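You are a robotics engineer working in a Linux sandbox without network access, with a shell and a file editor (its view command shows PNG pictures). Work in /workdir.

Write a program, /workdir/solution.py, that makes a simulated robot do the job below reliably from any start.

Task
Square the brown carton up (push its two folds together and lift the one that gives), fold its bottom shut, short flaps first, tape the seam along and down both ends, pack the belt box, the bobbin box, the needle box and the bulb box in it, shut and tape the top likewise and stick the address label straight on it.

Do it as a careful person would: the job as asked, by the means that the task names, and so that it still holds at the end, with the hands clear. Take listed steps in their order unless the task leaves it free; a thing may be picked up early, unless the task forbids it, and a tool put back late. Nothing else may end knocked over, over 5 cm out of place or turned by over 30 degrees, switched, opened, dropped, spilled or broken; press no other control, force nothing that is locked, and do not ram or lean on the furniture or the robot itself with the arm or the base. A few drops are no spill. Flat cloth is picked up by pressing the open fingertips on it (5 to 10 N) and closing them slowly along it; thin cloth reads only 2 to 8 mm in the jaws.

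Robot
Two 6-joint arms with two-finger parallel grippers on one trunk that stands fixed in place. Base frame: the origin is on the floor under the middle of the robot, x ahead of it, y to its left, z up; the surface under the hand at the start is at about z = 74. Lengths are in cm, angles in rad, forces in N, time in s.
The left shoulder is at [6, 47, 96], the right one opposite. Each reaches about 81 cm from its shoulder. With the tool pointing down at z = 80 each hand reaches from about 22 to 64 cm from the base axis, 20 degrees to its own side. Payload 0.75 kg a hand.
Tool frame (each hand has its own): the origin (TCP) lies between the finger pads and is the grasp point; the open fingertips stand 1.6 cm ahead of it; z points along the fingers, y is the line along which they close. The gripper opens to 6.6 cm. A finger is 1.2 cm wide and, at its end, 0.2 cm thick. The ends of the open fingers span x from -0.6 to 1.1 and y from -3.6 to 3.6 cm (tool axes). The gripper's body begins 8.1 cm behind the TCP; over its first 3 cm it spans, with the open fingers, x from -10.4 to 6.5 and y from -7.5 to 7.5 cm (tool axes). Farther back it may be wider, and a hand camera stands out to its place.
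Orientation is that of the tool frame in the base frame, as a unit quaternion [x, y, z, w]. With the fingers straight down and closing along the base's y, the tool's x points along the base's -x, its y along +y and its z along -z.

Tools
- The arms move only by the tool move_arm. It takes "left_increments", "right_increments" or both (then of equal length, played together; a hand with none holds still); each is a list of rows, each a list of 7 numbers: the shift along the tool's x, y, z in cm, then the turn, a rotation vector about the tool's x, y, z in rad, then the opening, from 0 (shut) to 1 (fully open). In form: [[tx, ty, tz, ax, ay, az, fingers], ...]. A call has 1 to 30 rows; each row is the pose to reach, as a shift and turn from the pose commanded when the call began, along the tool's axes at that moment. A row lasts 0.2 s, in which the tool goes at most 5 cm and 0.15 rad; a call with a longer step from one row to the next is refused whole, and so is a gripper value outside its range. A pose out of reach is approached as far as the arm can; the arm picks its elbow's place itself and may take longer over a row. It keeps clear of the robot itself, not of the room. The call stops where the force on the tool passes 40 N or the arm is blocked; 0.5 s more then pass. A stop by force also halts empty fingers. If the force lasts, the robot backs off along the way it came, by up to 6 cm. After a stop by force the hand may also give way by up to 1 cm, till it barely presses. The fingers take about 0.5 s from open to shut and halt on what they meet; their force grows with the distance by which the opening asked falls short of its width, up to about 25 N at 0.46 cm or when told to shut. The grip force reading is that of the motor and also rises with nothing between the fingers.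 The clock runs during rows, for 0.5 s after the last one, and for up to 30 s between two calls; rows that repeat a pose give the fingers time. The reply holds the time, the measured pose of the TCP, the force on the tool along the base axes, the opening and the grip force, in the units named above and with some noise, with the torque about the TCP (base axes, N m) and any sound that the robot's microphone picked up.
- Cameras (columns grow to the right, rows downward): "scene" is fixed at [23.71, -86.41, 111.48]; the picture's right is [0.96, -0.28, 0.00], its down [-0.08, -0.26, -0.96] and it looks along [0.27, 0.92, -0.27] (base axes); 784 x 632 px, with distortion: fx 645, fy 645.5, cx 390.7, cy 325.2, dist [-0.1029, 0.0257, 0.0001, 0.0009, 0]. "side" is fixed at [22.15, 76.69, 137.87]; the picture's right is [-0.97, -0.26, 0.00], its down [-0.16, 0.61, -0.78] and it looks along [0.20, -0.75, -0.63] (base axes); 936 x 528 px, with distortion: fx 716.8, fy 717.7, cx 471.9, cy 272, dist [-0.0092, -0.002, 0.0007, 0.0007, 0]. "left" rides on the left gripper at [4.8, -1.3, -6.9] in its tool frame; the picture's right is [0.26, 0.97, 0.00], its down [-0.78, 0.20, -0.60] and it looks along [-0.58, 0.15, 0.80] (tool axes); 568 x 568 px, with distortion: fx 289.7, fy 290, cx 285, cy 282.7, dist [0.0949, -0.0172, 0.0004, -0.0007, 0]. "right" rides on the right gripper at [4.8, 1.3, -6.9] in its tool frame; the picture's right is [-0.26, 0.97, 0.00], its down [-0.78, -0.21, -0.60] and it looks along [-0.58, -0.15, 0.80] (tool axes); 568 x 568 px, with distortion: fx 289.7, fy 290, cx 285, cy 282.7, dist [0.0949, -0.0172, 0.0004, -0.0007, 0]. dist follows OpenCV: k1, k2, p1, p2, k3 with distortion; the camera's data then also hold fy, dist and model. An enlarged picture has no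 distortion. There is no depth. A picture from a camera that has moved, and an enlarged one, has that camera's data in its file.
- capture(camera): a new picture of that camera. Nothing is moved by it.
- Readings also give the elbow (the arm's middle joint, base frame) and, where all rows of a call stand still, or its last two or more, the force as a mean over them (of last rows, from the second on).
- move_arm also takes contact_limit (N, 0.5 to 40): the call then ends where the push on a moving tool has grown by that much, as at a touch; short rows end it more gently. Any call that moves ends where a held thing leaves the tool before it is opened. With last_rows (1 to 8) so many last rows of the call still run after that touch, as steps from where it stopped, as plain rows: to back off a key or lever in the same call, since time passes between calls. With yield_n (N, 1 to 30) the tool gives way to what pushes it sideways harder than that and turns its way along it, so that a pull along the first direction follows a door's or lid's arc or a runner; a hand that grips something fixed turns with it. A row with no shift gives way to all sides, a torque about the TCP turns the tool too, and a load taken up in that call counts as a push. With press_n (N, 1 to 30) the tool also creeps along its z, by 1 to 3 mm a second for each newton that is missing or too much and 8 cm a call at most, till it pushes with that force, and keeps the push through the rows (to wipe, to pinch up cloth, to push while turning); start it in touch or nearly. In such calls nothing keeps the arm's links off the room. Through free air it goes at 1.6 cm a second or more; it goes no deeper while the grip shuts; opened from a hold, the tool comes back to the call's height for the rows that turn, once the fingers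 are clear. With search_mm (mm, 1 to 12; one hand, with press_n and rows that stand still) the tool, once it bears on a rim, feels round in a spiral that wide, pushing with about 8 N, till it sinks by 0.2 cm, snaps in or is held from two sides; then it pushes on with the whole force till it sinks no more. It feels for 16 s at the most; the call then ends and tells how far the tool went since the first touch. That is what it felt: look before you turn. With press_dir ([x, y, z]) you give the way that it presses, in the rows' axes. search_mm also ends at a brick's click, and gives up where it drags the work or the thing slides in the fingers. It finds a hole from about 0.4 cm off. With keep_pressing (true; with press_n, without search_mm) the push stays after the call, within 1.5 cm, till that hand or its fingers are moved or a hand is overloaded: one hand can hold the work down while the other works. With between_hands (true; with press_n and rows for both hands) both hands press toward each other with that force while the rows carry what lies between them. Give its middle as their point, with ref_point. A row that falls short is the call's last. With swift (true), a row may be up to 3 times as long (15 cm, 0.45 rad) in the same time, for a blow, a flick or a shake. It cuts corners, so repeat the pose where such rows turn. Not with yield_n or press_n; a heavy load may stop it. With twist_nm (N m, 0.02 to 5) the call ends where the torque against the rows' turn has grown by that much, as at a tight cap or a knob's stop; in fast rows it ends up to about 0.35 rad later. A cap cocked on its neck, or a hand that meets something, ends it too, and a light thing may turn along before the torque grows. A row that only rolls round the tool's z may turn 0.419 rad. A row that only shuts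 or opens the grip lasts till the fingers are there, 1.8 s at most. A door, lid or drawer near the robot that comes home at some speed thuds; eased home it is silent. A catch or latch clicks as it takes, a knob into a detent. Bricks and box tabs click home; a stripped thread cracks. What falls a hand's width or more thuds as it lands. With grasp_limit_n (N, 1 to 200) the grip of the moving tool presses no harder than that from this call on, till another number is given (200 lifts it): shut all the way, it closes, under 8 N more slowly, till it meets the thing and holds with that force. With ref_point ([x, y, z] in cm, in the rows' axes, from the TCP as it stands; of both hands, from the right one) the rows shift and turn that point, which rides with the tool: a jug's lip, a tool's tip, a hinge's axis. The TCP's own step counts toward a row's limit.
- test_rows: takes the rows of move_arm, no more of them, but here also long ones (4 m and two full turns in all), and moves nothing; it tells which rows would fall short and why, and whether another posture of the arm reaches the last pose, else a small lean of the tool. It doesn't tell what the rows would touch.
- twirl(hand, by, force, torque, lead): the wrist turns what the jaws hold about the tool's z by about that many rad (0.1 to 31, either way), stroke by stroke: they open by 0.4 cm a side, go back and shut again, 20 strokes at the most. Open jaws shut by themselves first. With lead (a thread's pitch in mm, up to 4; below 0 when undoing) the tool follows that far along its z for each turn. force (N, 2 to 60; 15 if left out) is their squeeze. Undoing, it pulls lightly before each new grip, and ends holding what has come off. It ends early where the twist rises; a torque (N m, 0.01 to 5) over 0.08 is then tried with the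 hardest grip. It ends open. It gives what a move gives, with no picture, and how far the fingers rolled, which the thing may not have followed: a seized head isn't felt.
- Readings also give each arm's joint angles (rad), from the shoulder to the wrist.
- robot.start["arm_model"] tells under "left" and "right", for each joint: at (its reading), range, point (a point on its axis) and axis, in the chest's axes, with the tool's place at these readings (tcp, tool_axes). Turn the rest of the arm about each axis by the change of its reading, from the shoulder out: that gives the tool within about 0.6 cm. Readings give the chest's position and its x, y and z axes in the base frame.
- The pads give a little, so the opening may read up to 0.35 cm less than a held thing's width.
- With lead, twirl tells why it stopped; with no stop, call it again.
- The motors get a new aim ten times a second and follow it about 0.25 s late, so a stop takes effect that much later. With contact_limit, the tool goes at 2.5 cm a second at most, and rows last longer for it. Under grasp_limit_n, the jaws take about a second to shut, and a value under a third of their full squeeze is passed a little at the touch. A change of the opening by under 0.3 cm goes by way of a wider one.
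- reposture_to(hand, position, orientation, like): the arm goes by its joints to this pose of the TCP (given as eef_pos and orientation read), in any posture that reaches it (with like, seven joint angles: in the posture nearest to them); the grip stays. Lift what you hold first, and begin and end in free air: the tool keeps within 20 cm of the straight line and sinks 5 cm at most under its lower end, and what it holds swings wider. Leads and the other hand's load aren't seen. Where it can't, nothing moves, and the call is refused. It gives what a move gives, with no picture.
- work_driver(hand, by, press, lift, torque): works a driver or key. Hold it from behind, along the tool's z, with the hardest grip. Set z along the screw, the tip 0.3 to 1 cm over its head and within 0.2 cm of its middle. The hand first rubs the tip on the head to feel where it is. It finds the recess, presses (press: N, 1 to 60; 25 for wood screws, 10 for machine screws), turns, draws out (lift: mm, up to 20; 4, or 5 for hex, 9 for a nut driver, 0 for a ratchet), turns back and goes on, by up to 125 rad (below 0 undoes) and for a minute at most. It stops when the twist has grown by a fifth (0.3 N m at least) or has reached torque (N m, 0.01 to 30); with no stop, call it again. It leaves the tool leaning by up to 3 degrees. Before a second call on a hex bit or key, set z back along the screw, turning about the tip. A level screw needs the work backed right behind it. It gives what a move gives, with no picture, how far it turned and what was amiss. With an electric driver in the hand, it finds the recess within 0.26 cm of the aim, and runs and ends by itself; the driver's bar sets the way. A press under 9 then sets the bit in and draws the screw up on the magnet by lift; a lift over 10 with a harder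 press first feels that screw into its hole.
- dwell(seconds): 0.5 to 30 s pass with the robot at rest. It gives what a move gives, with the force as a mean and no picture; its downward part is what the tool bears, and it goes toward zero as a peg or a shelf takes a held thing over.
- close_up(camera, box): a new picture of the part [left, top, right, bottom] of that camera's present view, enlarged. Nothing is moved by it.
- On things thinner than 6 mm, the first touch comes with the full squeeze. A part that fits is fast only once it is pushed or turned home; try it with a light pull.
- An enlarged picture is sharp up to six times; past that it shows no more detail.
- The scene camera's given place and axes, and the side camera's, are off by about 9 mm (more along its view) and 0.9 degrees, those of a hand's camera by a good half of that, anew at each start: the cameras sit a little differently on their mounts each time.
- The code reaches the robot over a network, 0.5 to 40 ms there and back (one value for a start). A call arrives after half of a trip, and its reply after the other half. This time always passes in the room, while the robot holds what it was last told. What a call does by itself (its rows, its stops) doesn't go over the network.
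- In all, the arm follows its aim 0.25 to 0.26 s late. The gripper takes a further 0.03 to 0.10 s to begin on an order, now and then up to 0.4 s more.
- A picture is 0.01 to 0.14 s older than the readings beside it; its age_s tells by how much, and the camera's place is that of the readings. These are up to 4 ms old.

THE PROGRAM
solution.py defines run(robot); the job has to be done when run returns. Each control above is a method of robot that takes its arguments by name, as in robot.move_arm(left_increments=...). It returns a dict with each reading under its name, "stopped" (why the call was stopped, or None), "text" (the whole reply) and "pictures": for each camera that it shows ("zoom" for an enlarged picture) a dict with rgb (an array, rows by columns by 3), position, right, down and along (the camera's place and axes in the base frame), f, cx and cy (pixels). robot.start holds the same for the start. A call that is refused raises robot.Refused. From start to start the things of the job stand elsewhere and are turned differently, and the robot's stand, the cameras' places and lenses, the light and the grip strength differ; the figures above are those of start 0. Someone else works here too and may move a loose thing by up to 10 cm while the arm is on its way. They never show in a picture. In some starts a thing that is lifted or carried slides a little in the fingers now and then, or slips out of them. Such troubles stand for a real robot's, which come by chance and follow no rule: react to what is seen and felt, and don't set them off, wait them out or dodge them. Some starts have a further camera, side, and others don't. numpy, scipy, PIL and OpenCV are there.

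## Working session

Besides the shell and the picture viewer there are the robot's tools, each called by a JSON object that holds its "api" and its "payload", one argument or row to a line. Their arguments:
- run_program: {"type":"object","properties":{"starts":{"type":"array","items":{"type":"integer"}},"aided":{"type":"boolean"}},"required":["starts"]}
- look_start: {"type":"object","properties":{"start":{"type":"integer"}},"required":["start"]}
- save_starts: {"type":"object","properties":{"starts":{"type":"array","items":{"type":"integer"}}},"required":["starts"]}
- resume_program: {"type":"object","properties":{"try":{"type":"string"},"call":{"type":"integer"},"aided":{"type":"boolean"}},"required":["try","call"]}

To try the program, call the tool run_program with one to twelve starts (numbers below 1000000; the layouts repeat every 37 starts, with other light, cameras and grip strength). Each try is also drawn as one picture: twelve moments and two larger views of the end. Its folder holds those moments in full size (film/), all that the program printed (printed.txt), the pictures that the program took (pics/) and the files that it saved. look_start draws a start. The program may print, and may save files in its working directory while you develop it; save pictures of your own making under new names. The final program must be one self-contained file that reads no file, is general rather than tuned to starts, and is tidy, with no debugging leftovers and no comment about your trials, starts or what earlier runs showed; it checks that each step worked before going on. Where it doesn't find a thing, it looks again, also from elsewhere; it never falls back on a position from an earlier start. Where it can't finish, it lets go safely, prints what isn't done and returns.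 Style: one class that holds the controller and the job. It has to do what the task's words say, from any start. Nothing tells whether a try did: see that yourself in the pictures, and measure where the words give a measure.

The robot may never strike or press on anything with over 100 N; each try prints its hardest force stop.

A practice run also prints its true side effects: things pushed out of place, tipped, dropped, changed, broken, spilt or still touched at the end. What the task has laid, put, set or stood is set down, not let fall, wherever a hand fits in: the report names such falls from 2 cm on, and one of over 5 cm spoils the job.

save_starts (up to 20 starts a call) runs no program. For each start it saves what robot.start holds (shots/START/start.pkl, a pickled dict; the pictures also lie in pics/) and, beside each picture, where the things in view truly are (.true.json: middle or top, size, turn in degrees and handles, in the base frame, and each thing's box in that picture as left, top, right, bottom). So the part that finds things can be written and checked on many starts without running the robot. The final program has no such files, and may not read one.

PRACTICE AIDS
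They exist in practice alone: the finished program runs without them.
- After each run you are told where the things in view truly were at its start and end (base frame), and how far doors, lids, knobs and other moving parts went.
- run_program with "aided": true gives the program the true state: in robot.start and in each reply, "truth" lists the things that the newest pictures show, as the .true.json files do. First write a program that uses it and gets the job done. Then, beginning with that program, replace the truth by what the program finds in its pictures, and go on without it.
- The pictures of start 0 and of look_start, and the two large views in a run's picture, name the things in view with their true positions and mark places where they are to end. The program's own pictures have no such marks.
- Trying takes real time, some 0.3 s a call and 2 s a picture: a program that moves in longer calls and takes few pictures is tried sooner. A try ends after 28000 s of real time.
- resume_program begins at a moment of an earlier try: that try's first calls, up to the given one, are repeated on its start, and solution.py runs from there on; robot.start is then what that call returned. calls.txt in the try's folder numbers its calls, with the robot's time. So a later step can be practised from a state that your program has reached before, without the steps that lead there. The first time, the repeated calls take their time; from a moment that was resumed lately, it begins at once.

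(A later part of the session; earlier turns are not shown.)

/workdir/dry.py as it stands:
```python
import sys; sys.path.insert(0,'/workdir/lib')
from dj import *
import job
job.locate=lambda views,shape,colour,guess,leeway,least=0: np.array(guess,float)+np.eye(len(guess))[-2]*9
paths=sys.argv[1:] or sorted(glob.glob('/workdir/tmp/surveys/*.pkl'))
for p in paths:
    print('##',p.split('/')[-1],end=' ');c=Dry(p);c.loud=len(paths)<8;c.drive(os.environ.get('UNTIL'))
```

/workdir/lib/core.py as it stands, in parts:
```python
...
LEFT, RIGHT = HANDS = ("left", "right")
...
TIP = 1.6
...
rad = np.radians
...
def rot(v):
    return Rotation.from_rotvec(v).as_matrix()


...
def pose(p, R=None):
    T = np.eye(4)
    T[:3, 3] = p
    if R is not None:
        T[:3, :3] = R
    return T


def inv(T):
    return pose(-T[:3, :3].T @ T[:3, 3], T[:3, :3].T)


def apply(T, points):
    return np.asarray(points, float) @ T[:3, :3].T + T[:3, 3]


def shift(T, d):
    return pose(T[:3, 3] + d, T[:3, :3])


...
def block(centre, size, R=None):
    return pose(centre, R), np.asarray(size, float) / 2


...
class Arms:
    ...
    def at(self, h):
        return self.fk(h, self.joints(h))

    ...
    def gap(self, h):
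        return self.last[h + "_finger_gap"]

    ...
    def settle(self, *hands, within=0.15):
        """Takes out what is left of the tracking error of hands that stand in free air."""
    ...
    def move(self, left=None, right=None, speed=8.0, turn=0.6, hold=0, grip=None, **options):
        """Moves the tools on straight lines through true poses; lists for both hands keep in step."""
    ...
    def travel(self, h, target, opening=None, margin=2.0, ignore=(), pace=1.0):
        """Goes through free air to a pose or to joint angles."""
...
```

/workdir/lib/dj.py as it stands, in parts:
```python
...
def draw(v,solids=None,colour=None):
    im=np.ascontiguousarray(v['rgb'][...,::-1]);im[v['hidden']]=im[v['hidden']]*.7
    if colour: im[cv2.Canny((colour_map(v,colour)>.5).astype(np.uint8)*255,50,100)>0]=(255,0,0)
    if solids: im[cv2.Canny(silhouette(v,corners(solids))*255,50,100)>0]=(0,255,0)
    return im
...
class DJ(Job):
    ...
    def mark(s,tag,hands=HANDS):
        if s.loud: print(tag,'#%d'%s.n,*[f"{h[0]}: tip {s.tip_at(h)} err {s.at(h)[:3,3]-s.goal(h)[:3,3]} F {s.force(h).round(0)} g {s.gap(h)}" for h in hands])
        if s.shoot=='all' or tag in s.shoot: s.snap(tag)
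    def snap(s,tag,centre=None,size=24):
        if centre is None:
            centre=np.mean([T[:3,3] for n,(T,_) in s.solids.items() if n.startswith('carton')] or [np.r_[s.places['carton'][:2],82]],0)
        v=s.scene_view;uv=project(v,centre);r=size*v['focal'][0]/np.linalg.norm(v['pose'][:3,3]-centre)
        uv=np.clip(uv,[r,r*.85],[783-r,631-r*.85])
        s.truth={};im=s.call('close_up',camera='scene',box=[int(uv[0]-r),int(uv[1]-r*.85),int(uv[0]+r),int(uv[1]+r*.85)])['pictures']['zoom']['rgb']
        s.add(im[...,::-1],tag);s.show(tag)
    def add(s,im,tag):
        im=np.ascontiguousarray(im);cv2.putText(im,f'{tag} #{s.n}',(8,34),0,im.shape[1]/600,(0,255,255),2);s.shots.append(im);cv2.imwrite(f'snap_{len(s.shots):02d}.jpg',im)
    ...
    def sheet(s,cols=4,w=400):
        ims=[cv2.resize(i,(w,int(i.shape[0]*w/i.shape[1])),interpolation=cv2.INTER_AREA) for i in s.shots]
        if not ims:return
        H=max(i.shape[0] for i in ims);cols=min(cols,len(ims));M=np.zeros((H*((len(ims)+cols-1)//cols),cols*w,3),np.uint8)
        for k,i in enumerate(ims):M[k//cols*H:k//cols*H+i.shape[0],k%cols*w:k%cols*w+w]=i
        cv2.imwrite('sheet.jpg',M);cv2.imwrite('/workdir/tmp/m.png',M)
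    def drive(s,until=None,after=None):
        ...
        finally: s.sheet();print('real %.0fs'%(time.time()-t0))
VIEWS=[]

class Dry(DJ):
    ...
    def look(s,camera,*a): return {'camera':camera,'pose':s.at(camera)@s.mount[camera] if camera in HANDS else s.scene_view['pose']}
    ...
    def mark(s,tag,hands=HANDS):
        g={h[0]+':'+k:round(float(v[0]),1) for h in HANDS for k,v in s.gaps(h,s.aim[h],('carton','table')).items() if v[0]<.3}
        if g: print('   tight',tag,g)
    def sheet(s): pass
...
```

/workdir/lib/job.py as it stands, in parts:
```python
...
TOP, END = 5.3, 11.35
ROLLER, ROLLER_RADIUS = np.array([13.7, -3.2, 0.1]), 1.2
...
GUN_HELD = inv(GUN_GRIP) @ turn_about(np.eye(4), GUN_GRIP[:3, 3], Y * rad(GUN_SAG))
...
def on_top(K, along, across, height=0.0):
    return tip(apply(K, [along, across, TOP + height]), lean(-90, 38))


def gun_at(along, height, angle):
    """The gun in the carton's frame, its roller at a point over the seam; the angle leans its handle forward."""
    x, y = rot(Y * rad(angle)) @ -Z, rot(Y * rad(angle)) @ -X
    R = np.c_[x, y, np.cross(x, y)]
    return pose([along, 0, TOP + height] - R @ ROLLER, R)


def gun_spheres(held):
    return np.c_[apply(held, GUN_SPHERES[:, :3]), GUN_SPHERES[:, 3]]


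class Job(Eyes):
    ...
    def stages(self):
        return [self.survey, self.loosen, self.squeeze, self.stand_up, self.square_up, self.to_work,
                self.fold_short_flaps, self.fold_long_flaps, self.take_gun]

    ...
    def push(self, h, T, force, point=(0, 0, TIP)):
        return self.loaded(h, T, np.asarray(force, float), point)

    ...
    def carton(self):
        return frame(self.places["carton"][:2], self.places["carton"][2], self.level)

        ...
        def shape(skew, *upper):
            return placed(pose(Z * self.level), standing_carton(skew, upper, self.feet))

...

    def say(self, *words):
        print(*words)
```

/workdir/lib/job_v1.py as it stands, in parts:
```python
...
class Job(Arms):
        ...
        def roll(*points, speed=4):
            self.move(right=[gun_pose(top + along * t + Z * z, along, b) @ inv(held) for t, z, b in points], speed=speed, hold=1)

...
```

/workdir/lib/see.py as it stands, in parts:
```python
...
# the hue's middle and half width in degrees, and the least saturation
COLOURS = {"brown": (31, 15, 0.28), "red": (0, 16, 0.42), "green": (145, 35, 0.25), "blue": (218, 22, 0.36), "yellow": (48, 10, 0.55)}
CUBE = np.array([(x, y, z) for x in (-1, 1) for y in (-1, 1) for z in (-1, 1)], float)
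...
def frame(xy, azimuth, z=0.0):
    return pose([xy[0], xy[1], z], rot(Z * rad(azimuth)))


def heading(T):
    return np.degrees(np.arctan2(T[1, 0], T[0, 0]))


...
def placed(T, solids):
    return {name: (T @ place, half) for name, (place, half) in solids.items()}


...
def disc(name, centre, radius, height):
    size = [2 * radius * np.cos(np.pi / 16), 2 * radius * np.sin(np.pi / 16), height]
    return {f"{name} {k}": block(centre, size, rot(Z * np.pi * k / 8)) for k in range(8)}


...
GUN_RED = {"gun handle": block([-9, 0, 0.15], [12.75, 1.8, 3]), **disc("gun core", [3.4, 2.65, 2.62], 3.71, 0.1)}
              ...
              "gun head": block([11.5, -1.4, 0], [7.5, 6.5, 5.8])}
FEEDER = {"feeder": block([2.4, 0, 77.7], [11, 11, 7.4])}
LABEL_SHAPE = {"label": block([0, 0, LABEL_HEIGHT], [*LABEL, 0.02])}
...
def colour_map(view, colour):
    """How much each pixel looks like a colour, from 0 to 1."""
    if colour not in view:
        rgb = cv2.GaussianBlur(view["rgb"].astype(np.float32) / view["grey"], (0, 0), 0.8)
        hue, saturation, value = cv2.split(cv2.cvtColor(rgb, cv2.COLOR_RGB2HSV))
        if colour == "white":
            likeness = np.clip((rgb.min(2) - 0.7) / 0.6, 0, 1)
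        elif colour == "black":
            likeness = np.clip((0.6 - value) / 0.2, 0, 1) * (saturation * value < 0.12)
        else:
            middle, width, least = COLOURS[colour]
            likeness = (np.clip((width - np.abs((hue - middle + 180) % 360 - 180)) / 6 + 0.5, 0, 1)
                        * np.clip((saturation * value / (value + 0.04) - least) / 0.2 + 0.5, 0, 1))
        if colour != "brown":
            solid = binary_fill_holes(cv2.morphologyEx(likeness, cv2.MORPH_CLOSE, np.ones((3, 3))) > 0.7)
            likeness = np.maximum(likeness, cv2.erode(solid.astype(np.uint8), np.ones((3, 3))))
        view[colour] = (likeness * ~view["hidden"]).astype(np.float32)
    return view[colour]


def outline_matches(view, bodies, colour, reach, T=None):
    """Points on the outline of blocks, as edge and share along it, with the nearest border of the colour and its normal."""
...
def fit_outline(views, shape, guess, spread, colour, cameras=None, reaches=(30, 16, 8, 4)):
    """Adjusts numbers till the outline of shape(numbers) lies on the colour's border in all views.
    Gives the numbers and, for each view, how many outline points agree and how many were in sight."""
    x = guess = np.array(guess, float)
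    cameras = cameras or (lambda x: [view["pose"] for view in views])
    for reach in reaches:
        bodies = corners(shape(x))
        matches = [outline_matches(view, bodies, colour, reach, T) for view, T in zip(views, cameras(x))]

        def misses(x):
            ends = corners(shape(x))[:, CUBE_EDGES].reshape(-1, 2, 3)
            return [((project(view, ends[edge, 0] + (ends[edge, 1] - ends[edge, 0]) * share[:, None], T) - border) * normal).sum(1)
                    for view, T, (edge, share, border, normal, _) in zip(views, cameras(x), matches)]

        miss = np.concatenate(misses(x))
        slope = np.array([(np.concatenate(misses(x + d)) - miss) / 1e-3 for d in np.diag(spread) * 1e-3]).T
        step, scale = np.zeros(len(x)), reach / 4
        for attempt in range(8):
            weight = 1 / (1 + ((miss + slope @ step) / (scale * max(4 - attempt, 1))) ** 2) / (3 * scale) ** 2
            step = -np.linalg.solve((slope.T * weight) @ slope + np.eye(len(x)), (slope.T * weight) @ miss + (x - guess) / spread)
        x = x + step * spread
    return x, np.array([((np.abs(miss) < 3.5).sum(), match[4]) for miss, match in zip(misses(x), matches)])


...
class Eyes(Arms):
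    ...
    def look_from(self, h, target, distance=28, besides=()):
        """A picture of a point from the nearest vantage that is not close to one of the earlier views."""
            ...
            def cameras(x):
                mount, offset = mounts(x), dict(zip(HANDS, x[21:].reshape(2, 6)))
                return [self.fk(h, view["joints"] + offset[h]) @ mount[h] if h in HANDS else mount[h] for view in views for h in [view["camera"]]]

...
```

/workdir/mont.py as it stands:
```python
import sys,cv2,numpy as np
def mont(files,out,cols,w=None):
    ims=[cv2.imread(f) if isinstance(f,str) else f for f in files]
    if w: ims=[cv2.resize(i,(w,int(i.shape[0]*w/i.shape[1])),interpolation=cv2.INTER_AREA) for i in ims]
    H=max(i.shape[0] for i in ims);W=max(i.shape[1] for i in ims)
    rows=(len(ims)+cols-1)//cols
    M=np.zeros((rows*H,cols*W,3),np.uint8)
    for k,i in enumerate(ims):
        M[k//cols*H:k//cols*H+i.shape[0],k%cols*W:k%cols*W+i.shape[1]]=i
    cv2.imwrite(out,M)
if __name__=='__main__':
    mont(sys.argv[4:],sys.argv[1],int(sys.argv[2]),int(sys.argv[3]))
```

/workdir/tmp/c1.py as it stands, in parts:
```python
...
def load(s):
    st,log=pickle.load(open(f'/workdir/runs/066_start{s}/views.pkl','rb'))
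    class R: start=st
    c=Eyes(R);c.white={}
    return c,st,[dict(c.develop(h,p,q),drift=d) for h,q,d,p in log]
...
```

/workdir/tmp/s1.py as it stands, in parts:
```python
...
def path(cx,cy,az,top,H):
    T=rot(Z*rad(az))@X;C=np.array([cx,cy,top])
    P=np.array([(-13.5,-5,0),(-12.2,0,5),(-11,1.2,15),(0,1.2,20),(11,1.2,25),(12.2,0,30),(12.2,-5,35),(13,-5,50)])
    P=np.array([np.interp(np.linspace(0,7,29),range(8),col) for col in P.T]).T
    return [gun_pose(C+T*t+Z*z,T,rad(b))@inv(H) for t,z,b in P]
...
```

View /workdir/tmp/m.png

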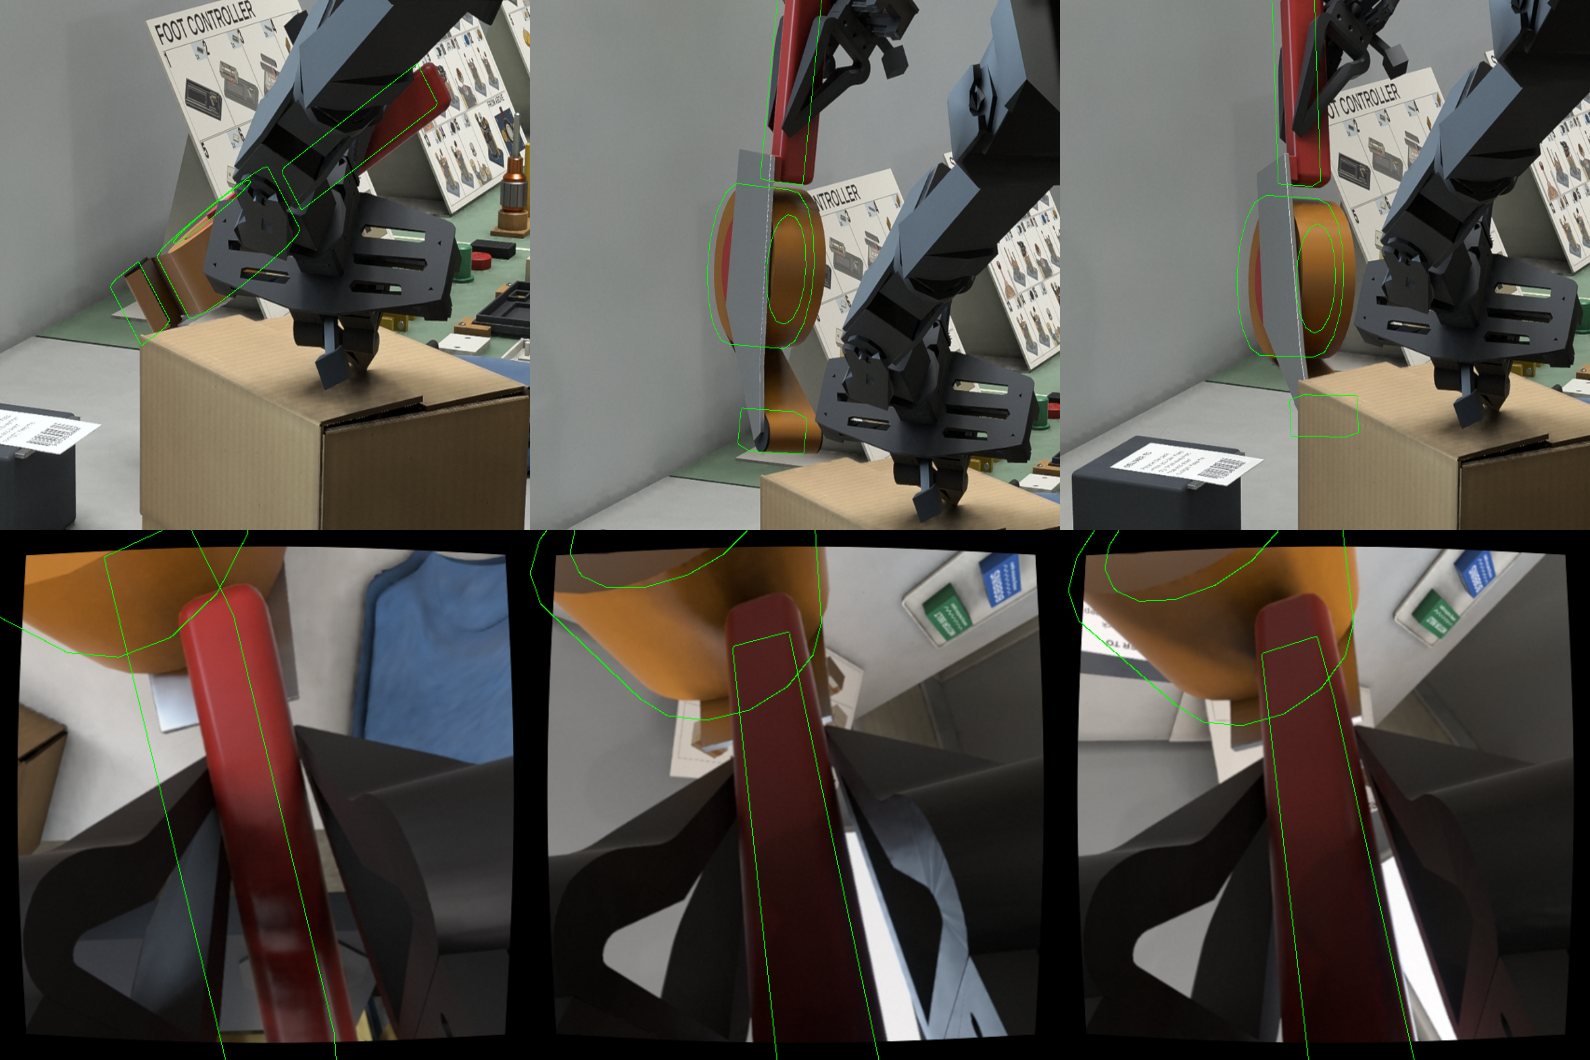

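```bash
cd /workdir; python mont.py tmp/m.png 3 520 $(ls runs/063_start0/pics/*.png | tail -3) $(ls runs/065_start0/pics/*.png | tail -3) $(ls runs/057_start0/pics/*.png | tail -3)
```

```text
(no output)
```

View /workdir/tmp/m.png

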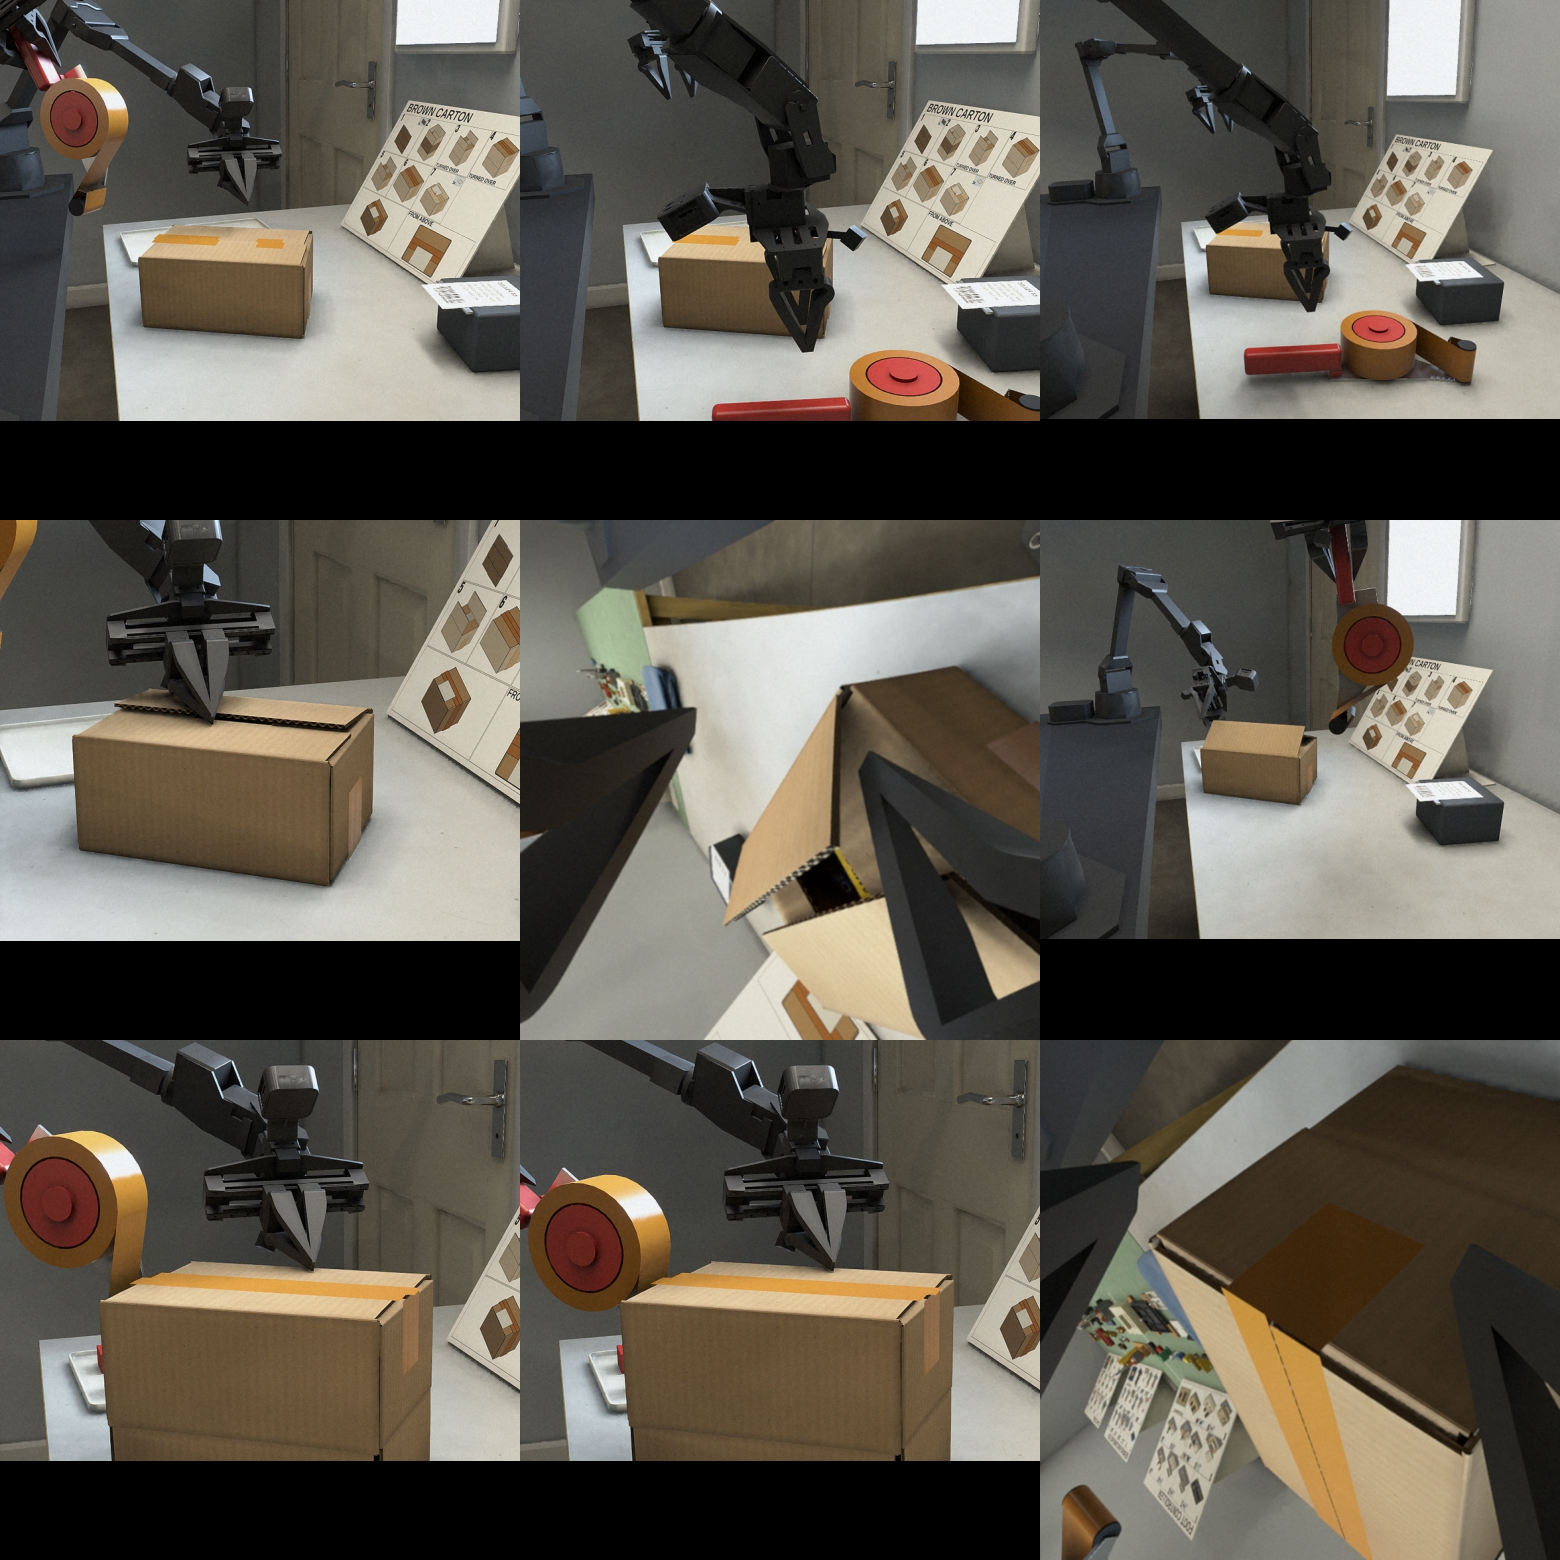

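```bash
cd /workdir; cat > tmp/g2.py <<'E'
import sys; sys.path.insert(0,'/workdir/lib')
from dj import *
np.set_printoptions(precision=2)
see.COLOURS['orange']=(14,30,0.56)
data=pickle.load(open('runs/077_start3/gun_views.pkl','rb'))
def S(handle=(-9,12.75,1.8,3,.15),roll=(3.4,2.65,.15,5.4,4.9)): return {'h':block([handle[0],0,handle[4]],handle[1:4]),**disc('roll',roll[:3],roll[3],roll[4])}
def held(x): return pose(x[:3],rot(rad(x[3:6])))@GUN_HELD
def fit(sel,shape=lambda x:S(),extra=(),sp=()):
    views=[dict(data[i][1][j],pose=inv(data[i][2])@data[i][1][j]['pose']) for i,j in sel]
    x,t=fit_outline(views,lambda x:placed(held(x),shape(x[6:])),np.r_[np.zeros(6),extra],np.r_[1,.2,1,2,8,2,sp],'orange',reaches=(60,40,24,14,8,5))
    H=held(x);print(sel,x,t.tolist(),'tip in gun',apply(inv(H),[0,0,TIP]),'roller',apply(H,ROLLER));return views,placed(H,shape(x[6:]))
fit([(1,1)]);fit([(2,1)]);fit([(0,1)]);fit([(1,0)]);fit([(2,0)]);fit([(1,0),(2,0)]);fit([(1,0),(1,1)])
vs,so=fit([(1,0),(1,1),(2,0),(2,1)])
cv2.imwrite('tmp/m.png',np.hstack([cv2.resize(draw(v,so,'orange'),(520,520)) for v in vs[:3]]))
E
python tmp/g2.py
```

```text
[(1, 1)] [ 0.46  0.06  1.46  1.14 -6.63 -0.42] [[71, 101]] tip in gun [-6.42  0.06 -1.16] roller [12.46  2.85 17.53]
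[(2, 1)] [ 0.56 -0.18  1.02 -0.56 -7.11  1.1 ] [[39, 98]] tip in gun [-6.11 -0.19 -1.49] roller [12.34  3.41 17.09]
[(0, 1)] [ 0.49  0.18  0.49 -0.03 13.64 -0.03] [[61, 90]] tip in gun [-6.04  0.18 -1.89] roller [17.28  3.38 11.36]
[(1, 0)] [ 0.17 -0.02  0.6   1.01 -6.04  0.5 ] [[50, 124]] tip in gun [-5.56 -0.04 -1.42] roller [12.28  3.03 16.54]
[(2, 0)] [ 0.33 -0.01  0.89 -0.07 -4.52 -0.18] [[56, 113]] tip in gun [-5.91 -0.01 -1.39] roller [12.91  3.16 16.44]
[(1, 0), (2, 0)] [ 0.2  -0.06  0.61  0.86 -5.21  0.14] [[25, 101], [39, 114]] tip in gun [-5.6  -0.08 -1.45] roller [12.57  2.94 16.36]
[(1, 0), (1, 1)] [ 0.43  0.03  1.03 -0.1  -5.63  0.43] [[35, 127], [64, 102]] tip in gun [-6.06  0.03 -1.38] roller [12.66  3.35 16.82]
[(1, 0), (1, 1), (2, 0), (2, 1)] [ 0.32  0.03  0.91 -0.79 -5.38  0.46] [[33, 133], [59, 100], [58, 117], [29, 100]] tip in gun [-5.91  0.04 -1.36] roller [12.62  3.54 16.61]
```

View /workdir/tmp/m.png

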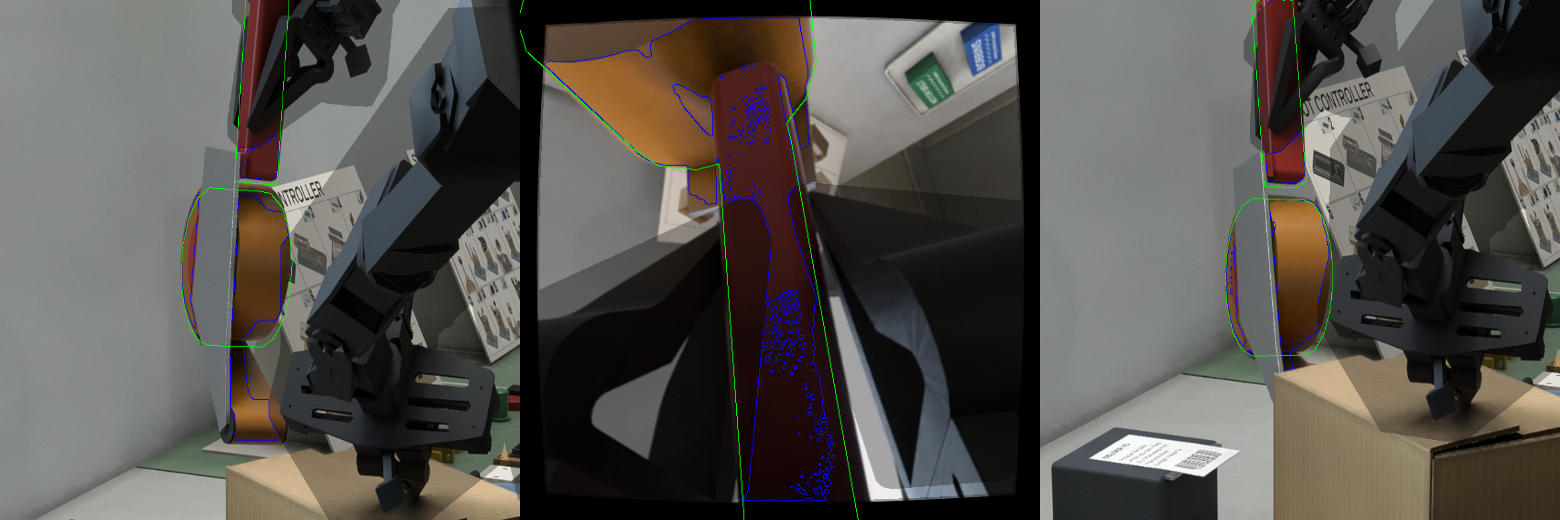

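```bash
cd /workdir; python - <<'E'
import re
s=open('lib/see.py').read()
s=s.replace('''COLOURS = {"brown": (31, 15, 0.28), "red": (0, 16, 0.42), "green": (145, 35, 0.25), "blue": (218, 22, 0.36), "yellow": (48, 10, 0.55)}''',
'''COLOURS = {"brown": (31, 15, 0.28), "red": (0, 16, 0.42), "green": (145, 35, 0.25), "blue": (218, 22, 0.36), "yellow": (48, 10, 0.55),
           "orange": (30, 14, 0.66)}''')
s=s.replace('''        elif colour == "black":
            likeness = np.clip((0.6 - value) / 0.2, 0, 1) * (saturation * value < 0.12)
''','''        elif colour == "red or orange":
            likeness = np.minimum(colour_map(view, "red") + colour_map(view, "orange"), 1)
''')
s=s.replace('''FEEDER =''','''GUN_BODY = {"gun handle": GUN_RED["gun handle"], **disc("gun roll", [3.4, 2.65, 0.15], 5.4, 4.9)}
FEEDER =''')
s=s.replace('''    Gives the numbers and, for each view, how many outline points agree and how many were in sight."""''','''    A view may name its own "colour" and the "part" of the blocks that has it.
    Gives the numbers and, for each view, how many outline points agree and how many were in sight."""''')
s=s.replace('''        matches = [outline_matches(view, bodies, colour, reach, T) for view, T in zip(views, cameras(x))]''',
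'''        matches = [outline_matches(view, bodies[:view.get("part")], view.get("colour", colour), reach, T) for view, T in zip(views, cameras(x))]''')
open('lib/see.py','w').write(s)
E
cat > tmp/g2.py <<'E'
import sys; sys.path.insert(0,'/workdir/lib')
from dj import *
np.set_printoptions(precision=2)
data=pickle.load(open('runs/077_start3/gun_views.pkl','rb'))
def S(x0=-15.375,x1=-2.625,w=1.8,top=1.65,r=5.4,z0=-2.3,z1=2.6,cx=3.4,cy=2.65): return {'h':block([(x0+x1)/2,0,(top-1.35)/2],[x1-x0,w,top+1.35]),**disc('roll',[cx,cy,(z0+z1)/2],r,z1-z0)}
def held(x): return pose(x[:3],rot(rad(x[3:6])))@GUN_HELD
def fit(sel,shape=lambda x:S(),extra=(),sp=()):
    views=[dict(data[i][1][j],pose=inv(data[i][2])@data[i][1][j]['pose']) for i,j in sel]
    views+=[dict(v,colour='red',part=1) for v in views]
    x,t=fit_outline(views,lambda x:placed(held(x),shape(x[6:])),np.r_[np.zeros(6),extra],np.r_[1,.1,1,1,8,1,sp],'red or orange',reaches=(60,40,24,14,8,5))
    H=held(x);print(sel,x,t.tolist(),'tip in gun',apply(inv(H),[0,0,TIP]),'roller',apply(H,ROLLER));return views,placed(H,shape(x[6:]))
fit([(1,1)]);fit([(2,1)]);fit([(0,1)]);fit([(1,0)]);fit([(2,0)]);fit([(1,0),(2,0)]);fit([(1,0),(1,1)])
vs,so=fit([(1,1),(2,1),(1,0),(2,0)])
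fit([(1,1),(2,1),(1,0),(2,0)],lambda x:S(-15.375,*x),[-2.625,1.8,1.65,5.4,-2.3,2.6],[.3]*6)
v0,s0=fit([(0,1)])
cv2.imwrite('tmp/m.png',np.hstack([cv2.resize(draw(v,so,c),(520,520)) for v,so,c in ((vs[0],so,'red or orange'),(vs[1],{'h':so['h']},'red'),(v0[0],s0,'red or orange'))]))
E
python tmp/g2.py
```

```text
[(1, 1)] [ 0.59  0.13  0.4  -0.7  -5.63  0.94] [[22, 93], [33, 43]] tip in gun [-5.65  0.14 -1.88] roller [12.79  3.73 16.16]
[(2, 1)] [ 0.65  0.07  0.79  0.89 -8.39 -0.66] [[27, 93], [20, 42]] tip in gun [-5.95  0.07 -1.69] roller [12.16  2.89 17.21]
[(0, 1)] [ 0.42  0.23  0.03 -0.07 13.79 -0.11] [[33, 87], [49, 52]] tip in gun [-5.72  0.23 -2.23] roller [17.24  3.42 10.85]
[(1, 0)] [ 0.18 -0.    0.65  0.05 -2.04  0.11] [[28, 102], [17, 22]] tip in gun [-5.66 -0.   -1.44] roller [13.39  3.21 15.66]
[(2, 0)] [ 0.19 -0.    0.62 -0.02 -2.25  0.18] [[38, 112], [21, 26]] tip in gun [-5.63 -0.   -1.47] roller [13.35  3.24 15.66]
[(1, 0), (2, 0)] [ 0.18 -0.    0.62  0.04 -2.19  0.21] [[32, 102], [39, 116], [20, 22], [22, 26]] tip in gun [-5.63 -0.   -1.45] roller [13.35  3.24 15.66]
[(1, 0), (1, 1)] [ 0.45  0.09  0.5  -0.83 -4.52  0.95] [[35, 122], [24, 93], [17, 28], [31, 43]] tip in gun [-5.67  0.09 -1.72] roller [12.96  3.72 16.01]
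[(1, 1), (2, 1), (1, 0), (2, 0)] [ 0.47  0.01  0.67 -0.   -4.35  1.28] [[20, 96], [10, 96], [36, 120], [37, 112], [18, 45], [14, 45], [19, 27], [10, 27]] tip in gun [-5.82  0.   -1.64] roller [13.01  3.51 16.19]
[(1, 1), (2, 1), (1, 0), (2, 0)] [ 0.37  0.04  0.43 -0.81 -6.21  1.4  -2.55  2.    1.41  4.99 -2.27  2.5 ] [[22, 94], [29, 94], [45, 141], [63, 108], [28, 43], [20, 43], [27, 31], [18, 24]] tip in gun [-5.53  0.05 -1.67] roller [12.38  3.77 16.3 ]
[(0, 1)] [ 0.42  0.23  0.03 -0.07 13.79 -0.11] [[33, 87], [49, 52]] tip in gun [-5.72  0.23 -2.23] roller [17.24  3.42 10.85]
```

View /workdir/tmp/m.png

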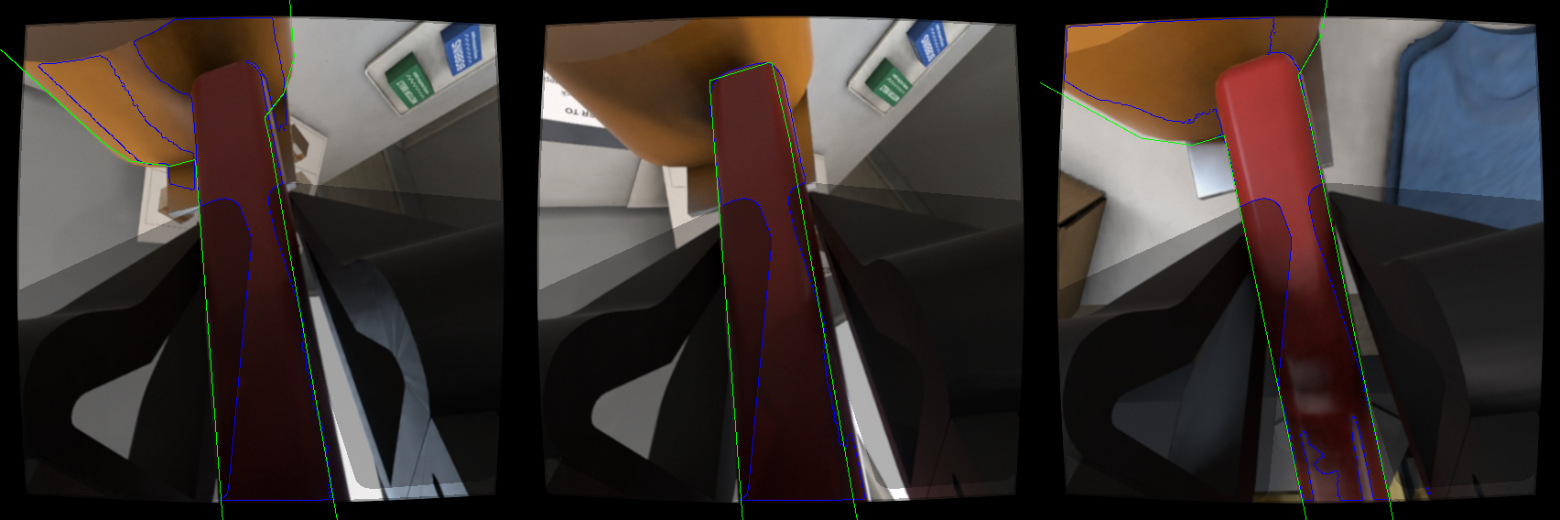

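```bash
cd /workdir; python - <<'E'
s=open('lib/see.py').read()
s=s.replace('"orange": (30, 14, 0.66)','"orange": (30, 14, 0.53)')
s=s.replace('''GUN_BODY = {"gun handle": GUN_RED["gun handle"], **disc("gun roll", [3.4, 2.65, 0.15], 5.4, 4.9)}''','''GUN_BODY = {"gun handle": block([-9, 0, 0.05], [12.8, 1.95, 2.9]), **disc("gun roll", [3.4, 2.65, 0.15], 5.25, 4.85)}''')
open('lib/see.py','w').write(s)
s=open('lib/job.py').read()
s=s.replace('''    def say(self, *words):''','''    def check_gun(self):
        """Measures with the hand's own camera how the gun sits in the jaws."""
        view = dict(self.look(RIGHT), pose=self.mount[RIGHT])

        def held(x):
            return pose(x[:3], rot(rad(x[3:]))) @ GUN_HELD

        x, tally = fit_outline([view, dict(view, colour="red", part=1)], lambda x: placed(held(x), GUN_BODY), [0.4, 0, 0.5, 0, -4, 0],
                               [1, 0.1, 1, 0.7, 8, 0.7], "red or orange", reaches=(60, 40, 24, 14, 8, 5))
        self.held = held(x)
        self.load[RIGHT] = gun_spheres(self.held)
        self.say("gun", x, tally.tolist(), apply(self.held, ROLLER))

    def roll(self, K, *steps, speed=4):
        """Leads the roller through steps of place, height, the gun's angle, and the push along the seam and down."""
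        return self.move(right=[self.push(RIGHT, K @ gun_at(along, height, angle) @ inv(self.held), K[:3, 0] * ahead - Z * down, apply(self.held, ROLLER))
                                for along, height, angle, ahead, down in steps], speed=speed, turn=0.4)

    def hover(self, K, *at):
        self.check_gun()
        self.roll(K, (*at, 0, 0))
        self.settle(RIGHT)

    def tape(self):
        """Rolls the tape up the far end, along the seam and down the near end, and pulls it over the blade."""
        K, wall, top = self.carton(), END + ROLLER_RADIUS, ROLLER_RADIUS
        self.travel(RIGHT, K @ gun_at(-17, -3, -20) @ inv(self.held), pace=0.6, margin=1)
        self.hover(K, -15, -5.5, -20)
        self.mark("before")
        self.roll(K, (-wall, -5.5, -20, 2, 0), (-wall, -5.5, -20, 6, 0))
        self.mark("wall")
        self.roll(K, (-wall, -0.8, -20, 6, 0))
        self.mark("wall up")
        self.roll(K, (-wall, -0.8, -20, 0, 0), (-wall - 0.5, top + 1, -10, 0, 0))
        self.hover(K, -10.3, top + 1, 0)
        self.mark("over")
        self.roll(K, (-10.3, top, 0, 0, 8))
        self.mark("landed")
        self.roll(K, (-2, top, 15, 1, 8))
        self.mark("half")
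        self.move(left=[on_top(K, 2, 1.2, 2), on_top(K, 2, -6, 2), self.push(LEFT, on_top(K, 2, -6, 0.3), -12 * Z)], speed=6)
        self.roll(K, (10.3, top, 45, 1, 8))
        self.mark("top")
        self.roll(K, (10.3, top + 0.7, 45, 0, 0), (wall + 0.7, top + 0.5, 55, 0, 0))
        self.hover(K, wall + 0.7, -1.2, 60)
        self.mark("behind")
        self.roll(K, (wall, -1.2, 60, -6.5, 0))
        self.mark("last")
        self.roll(K, (wall, -6, 60, -6.5, 1))
        self.mark("down")
        self.roll(K, (wall, -6, 50, 0, 0), (14, -7, 30, 0, 0), (19, -7, 30, 0, 0))
        self.mark("cut")
        self.roll(K, (18, 5, 30, 0, 0), speed=8)

    def say(self, *words):''')
s=s.replace("self.fold_long_flaps, self.take_gun]","self.fold_long_flaps, self.take_gun, self.tape]")
open('lib/job.py','w').write(s)
s=open('lib/dj.py').read()
s=s.replace('''    def snap(s,tag,''','''    def gun_truth(s,tag):
        K=s.carton();v=s.look(RIGHT);g=s.truth.get('red tape gun');T=s.at(RIGHT)
        est=apply(inv(K)@T@s.held,ROLLER)-Z*TOP
        if not g: print(tag,'roller est',est);return
        def G(x): return T@s.held@pose(x[:3],rot(x[3:]))
        def r(x): return np.r_[apply(G(x),[0,1.5,0])-g['centre'],apply(G(x),[-9.5,0,0])-g['handles'][0],(np.degrees(np.arccos(G(x)[2,2]))-g['tilt'])*.2,(np.abs(G(x)[2,:3])@[15.35,6.25,2.9]*2-np.diff(g['foot_top_z']))*.5,x[3:]*.05]
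        Gt=G(least_squares(r,np.zeros(6)).x);c=s.truth.get('brown carton inside');Kt=K
        if c: Kt=frame(c['top'][:2],heading(K)+(c['yaw']-heading(K)+90)%180-90,s.level)
        GUNS.append((tag,v,T,Gt,K,Kt));pickle.dump(GUNS,open('guns.pkl','wb'))
        A=inv(Kt)@Gt;print(f'{tag:8s} #{s.n} roller est',est,'true',apply(A,ROLLER)-Z*TOP,'axis',np.degrees(A[[0,2],2]),'b %.0f'%np.degrees(np.arctan2(-A[0,0],-A[2,0])),'K',(inv(K)@Kt)[:2,3],'%.0f'%heading(inv(K)@Kt),'g',s.gap(RIGHT))
    def snap(s,tag,''')
s=s.replace('''        if s.loud: print(tag,''','''        if len(s.load[RIGHT]) and getattr(s,'guns',0): s.gun_truth(tag)
        elif s.loud: print(tag,''')
s=s.replace("VIEWS=[]\n","VIEWS=[];GUNS=[]\n")
open('lib/dj.py','w').write(s)
E
cat > solution.py <<'E'
import sys; sys.path.insert(0,'/workdir/lib')
from dj import *
def run(robot):
    c=DJ(robot);c.guns=1;c.shoot=('wall','landed','half','top','down','cut');c.drive('tape')
    K=c.carton();c.move(left=shift(c.at(LEFT),Z*8));c.travel(RIGHT,K@gun_at(-10,12,0)@inv(c.held),pace=.6);vs=[]
    for t in(12,-12): vs.append(c.look_from(LEFT,apply(K,[t,0,3]),25,vs));c.add(vs[-1]['rgb'][...,::-1],'end')
    c.sheet()
E
python dry.py runs/076_start3/take_gun.pkl 2>&1 | tail -5
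```

```text
           ~~~~~~~^^^^^^^^^^^^^^^^^
  File "/workdir/lib/see.py", line 98, in project
    return p[..., :2] / np.maximum(p[..., 2:], 0.5) * view["focal"] + view["centre"]
                                                      ~~~~^^^^^^^^^
KeyError: 'focal'
```

{"api": "resume_program", "payload": {
  "try": "077_start3",
  "call": 249,
  "aided": true
}}

```text
start 3: the program crashed; ended at 469 s after 44 calls; force stops 0; side effects: pk gun is still touched; picture: runs/078_start3/film.png
truly, at the start (base frame, cm): brown carton middle [49.9, 3.3, 74.2], turned -92.0 degrees; belt box middle [59.5, 30.8, 75.9], turned -90.0 degrees; brown carton inside top [45.4, 3.5, 81.8], turned -92.0 degrees; bobbin box middle [51.0, 30.7, 75.8], turned -95.0 degrees; needle box middle [41.2, 35.8, 75.6], turned -4.0 degrees; bulb box middle [40.8, 27.3, 76.1], turned 1.0 degrees; address label middle [71.2, -20.6, 81.5], turned -88.0 degrees; brown carton back bottom flap middle [40.6, -11.4, 75.1], turned to 0.0 degrees (shut 90.0, open 0.0); brown carton right bottom flap middle [40.9, -14.9, 74.4], turned to -0.0 degrees (shut 90.0, open 0.0); brown carton front bottom flap middle [41.0, 3.6, 74.2], turned to 0.0 degrees (shut 90.0, open 0.0); brown carton back wall middle [49.5, -11.6, 75.1], turned to 178.0 degrees (shut 90.0, open 0.0); brown carton left bottom flap middle [41.5, 7.1, 74.8], turned to 0.0 degrees (shut 90.0, open 0.0); brown carton right wall middle [49.4, -15.2, 74.4], turned to 2.0 degrees (shut 90.0, open 0.0); brown carton left wall middle [50.0, 6.8, 74.8], turned to 2.0 degrees (shut 90.0, open 0.0); brown carton back top flap middle [58.3, -11.9, 75.1], turned to 0.0 degrees (shut 90.0, open 0.0); brown carton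 right top flap middle [57.8, -15.4, 74.4], turned to -0.0 degrees (shut 90.0, open 0.0)
truly, at the end (base frame, cm): brown carton middle [36.4, -13.9, 86.6], turned -36.0 degrees; belt box middle [59.5, 30.8, 75.9], turned -90.0 degrees; brown carton inside top [40.9, -7.7, 91.1], turned -36.0 degrees; bobbin box middle [51.0, 30.7, 75.8], turned -95.0 degrees; needle box middle [41.2, 35.8, 75.6], turned -4.0 degrees; bulb box middle [40.8, 27.3, 76.1], turned 1.0 degrees; address label middle [71.2, -20.6, 81.5], turned -88.0 degrees; red tape gun middle [23.6, 4.0, 112.4], turned -37.0 degrees; brown carton back bottom flap middle [43.3, -4.7, 91.6], turned to 91.1 degrees (shut 90.0, open 0.0); brown carton left bottom flap middle [35.0, -3.4, 90.6], turned to 100.7 degrees (shut 90.0, open 0.0); brown carton front bottom flap middle [38.7, -10.9, 91.7], turned to 90.9 degrees (shut 90.0, open 0.0); brown carton back wall middle [45.6, -1.6, 86.6], turned to 90.5 degrees (shut 90.0, open 0.0); brown carton right bottom flap middle [47.0, -12.1, 90.5], turned to 102.9 degrees (shut 90.0, open 0.0); brown carton left wall middle [32.0, -1.2, 86.6], turned to 89.5 degrees (shut 90.0, open 0.0); brown carton right wall middle [50.1, -14.3, 86.6], turned to 89.5 degrees (shut 90.0, open 0.0); brown carton back top flap middle [45.5, -1.6, 77.8], turned to 1.0 degrees (shut 90.0, open 0.0)
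truly, parts that move: brown carton back bottom flap turns from 90 (shut) to 0 (open) degrees: 0 at the start, 0 to 91.2 on the way, 91.1 at the end; brown carton right bottom flap turns from 90 (shut) to 0 (open) degrees: -0 at the start, -0 to 105.6 on the way, 102.9 at the end; brown carton front bottom flap turns from 90 (shut) to 0 (open) degrees: 0 at the start, 0 to 91.5 on the way, 90.9 at the end; brown carton back wall turns from 90 (shut) to 0 (open) degrees: 178 at the start, 90.5 to 178 on the way, 90.5 at the end; brown carton left bottom flap turns from 90 (shut) to 0 (open) degrees: 0 at the start, 0 to 109.7 on the way, 100.7 at the end; brown carton right wall turns from 90 (shut) to 0 (open) degrees: 2 at the start, 2 to 89.5 on the way, 89.5 at the end; brown carton left wall turns from 90 (shut) to 0 (open) degrees: 2 at the start, 2 to 89.5 on the way, 89.5 at the end; brown carton back top flap turns from 90 (shut) to 0 (open) degrees: 0 at the start, 0 to 1 on the way, 1 at the end
axis [0.8 4. ] b -15 K [-0.3 -0.8] 1 g 2.26
   T wall [36.3, -14.1, 86.6]y-36.0t90 bbf:87 fbf:91 lbf:107 rbf:103 rw:89
wall up  #259 roller est [-10.8   0.    0.3] true [-13.5   1.9  -0.4] axis [-3.1  3. ] b -13 K [-0.3 -0.8] 1 g 2.29
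   gun [ 0.7  0.2 -0.5 -0.2  0.   0.3] [[48, 79], [25, 45]] [14.5  3.5 14. ]
over     #266 roller est [-10.3  -0.1   2.5] true [-11.1  -1.1   1.8] axis [ 5.3 -0.9] b 3 K [-0.3 -0.8] 1 g 2.18
   ! 267 ['heard: rip']
landed   #268 roller est [-10.7  -0.4   1.8] true [-11.2  -0.9   1.4] axis [ 3.1 -0.9] b 2 K [-0.3 -0.8] 1 g 2.17
   T landed [36.3, -14.1, 86.6]y-36.0t90 bbf:91 fbf:91 lbf:108 rbf:104 rw:89
   ! 270 ['heard: rip, rip, rip']
half     #271 roller est [-1.6 -0.1  1.9] true [-2.4 -0.7  1.5] axis [ 2.  -0.9] b 16 K [-0.3 -0.8] 1 g 2.17
   T half [36.3, -14.1, 86.6]y-36.0t90 bbf:91 fbf:92 lbf:110 rbf:106 rw:89
   ! 274 ['heard: rip, rip, rip']
top      #275 roller est [11.8 -0.1  0.4] true [ 9.5 -0.5  1.6] axis [1.5 0.1] b 50 K [-0.4 -0.9] 1 g 2.27
   T top [36.4, -14.0, 86.6]y-36.0t90 bbf:91 fbf:91 lbf:105 rbf:106 rw:90
   gun [ 0.3  0.1  1.  -0.1 -2.3  0.3] [[13, 65], [17, 20]] [13.4  3.4 16. ]
behind   #283 roller est [13.4  0.  -1. ] true [13.5  1.1 -0.5] axis [3.1 1.1] b 60 K [-0.4 -0.9] 1 g 2.17
   ! 284 ['heard: rip']
last     #285 roller est [11.6  0.5 -0.6] true [12.6  1.1 -1.1] axis [2.1 2.1] b 57 K [-0.4 -0.9] 1 g 2.24
   ! 286 ['heard: rip']
down     #287 roller est [11.5  0.1 -5.2] true [12.6  0.8 -5.9] axis [2.5 1.1] b 56 K [-0.4 -0.9] 1 g 2.26
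   T down [36.4, -14.0, 86.6]y-36.0t90 bbf:91 fbf:91 lbf:102 rbf:104 rw:90
cut      #290 roller est [18.8 -0.1 -6.2] true [19.8  0.4 -6.2] axis [ 1.  -0.1] b 26 K [-0.4 -0.9] 1 g 2.26
   T cut [36.4, -14.0, 86.6]y-36.0t90 bbf:91 fbf:91 lbf:101 rbf:104 rw:90
   ! 292 ['heard: snap']
== tape #292 t467
real 79s
Traceback (most recent call last):
  File "solution.py", line 5, in run
    K=c.carton();c.move(left=shift(c.at(LEFT),Z*8));c.travel(RIGHT,K@gun_at(-10,12,0)@inv(c.held),pace=.6);vs=[]
                                                    ~~~~~~~~^^^^^^^^^^^^^^^^^^^^^^^^^^^^^^^^^^^^^^^^^^^^^^
  File "/workdir/lib/core.py", line 396, in travel
    raise Stuck(f"a pose is out of the {h} hand's reach")
core.Stuck: a pose is out of the right hand's reach
```

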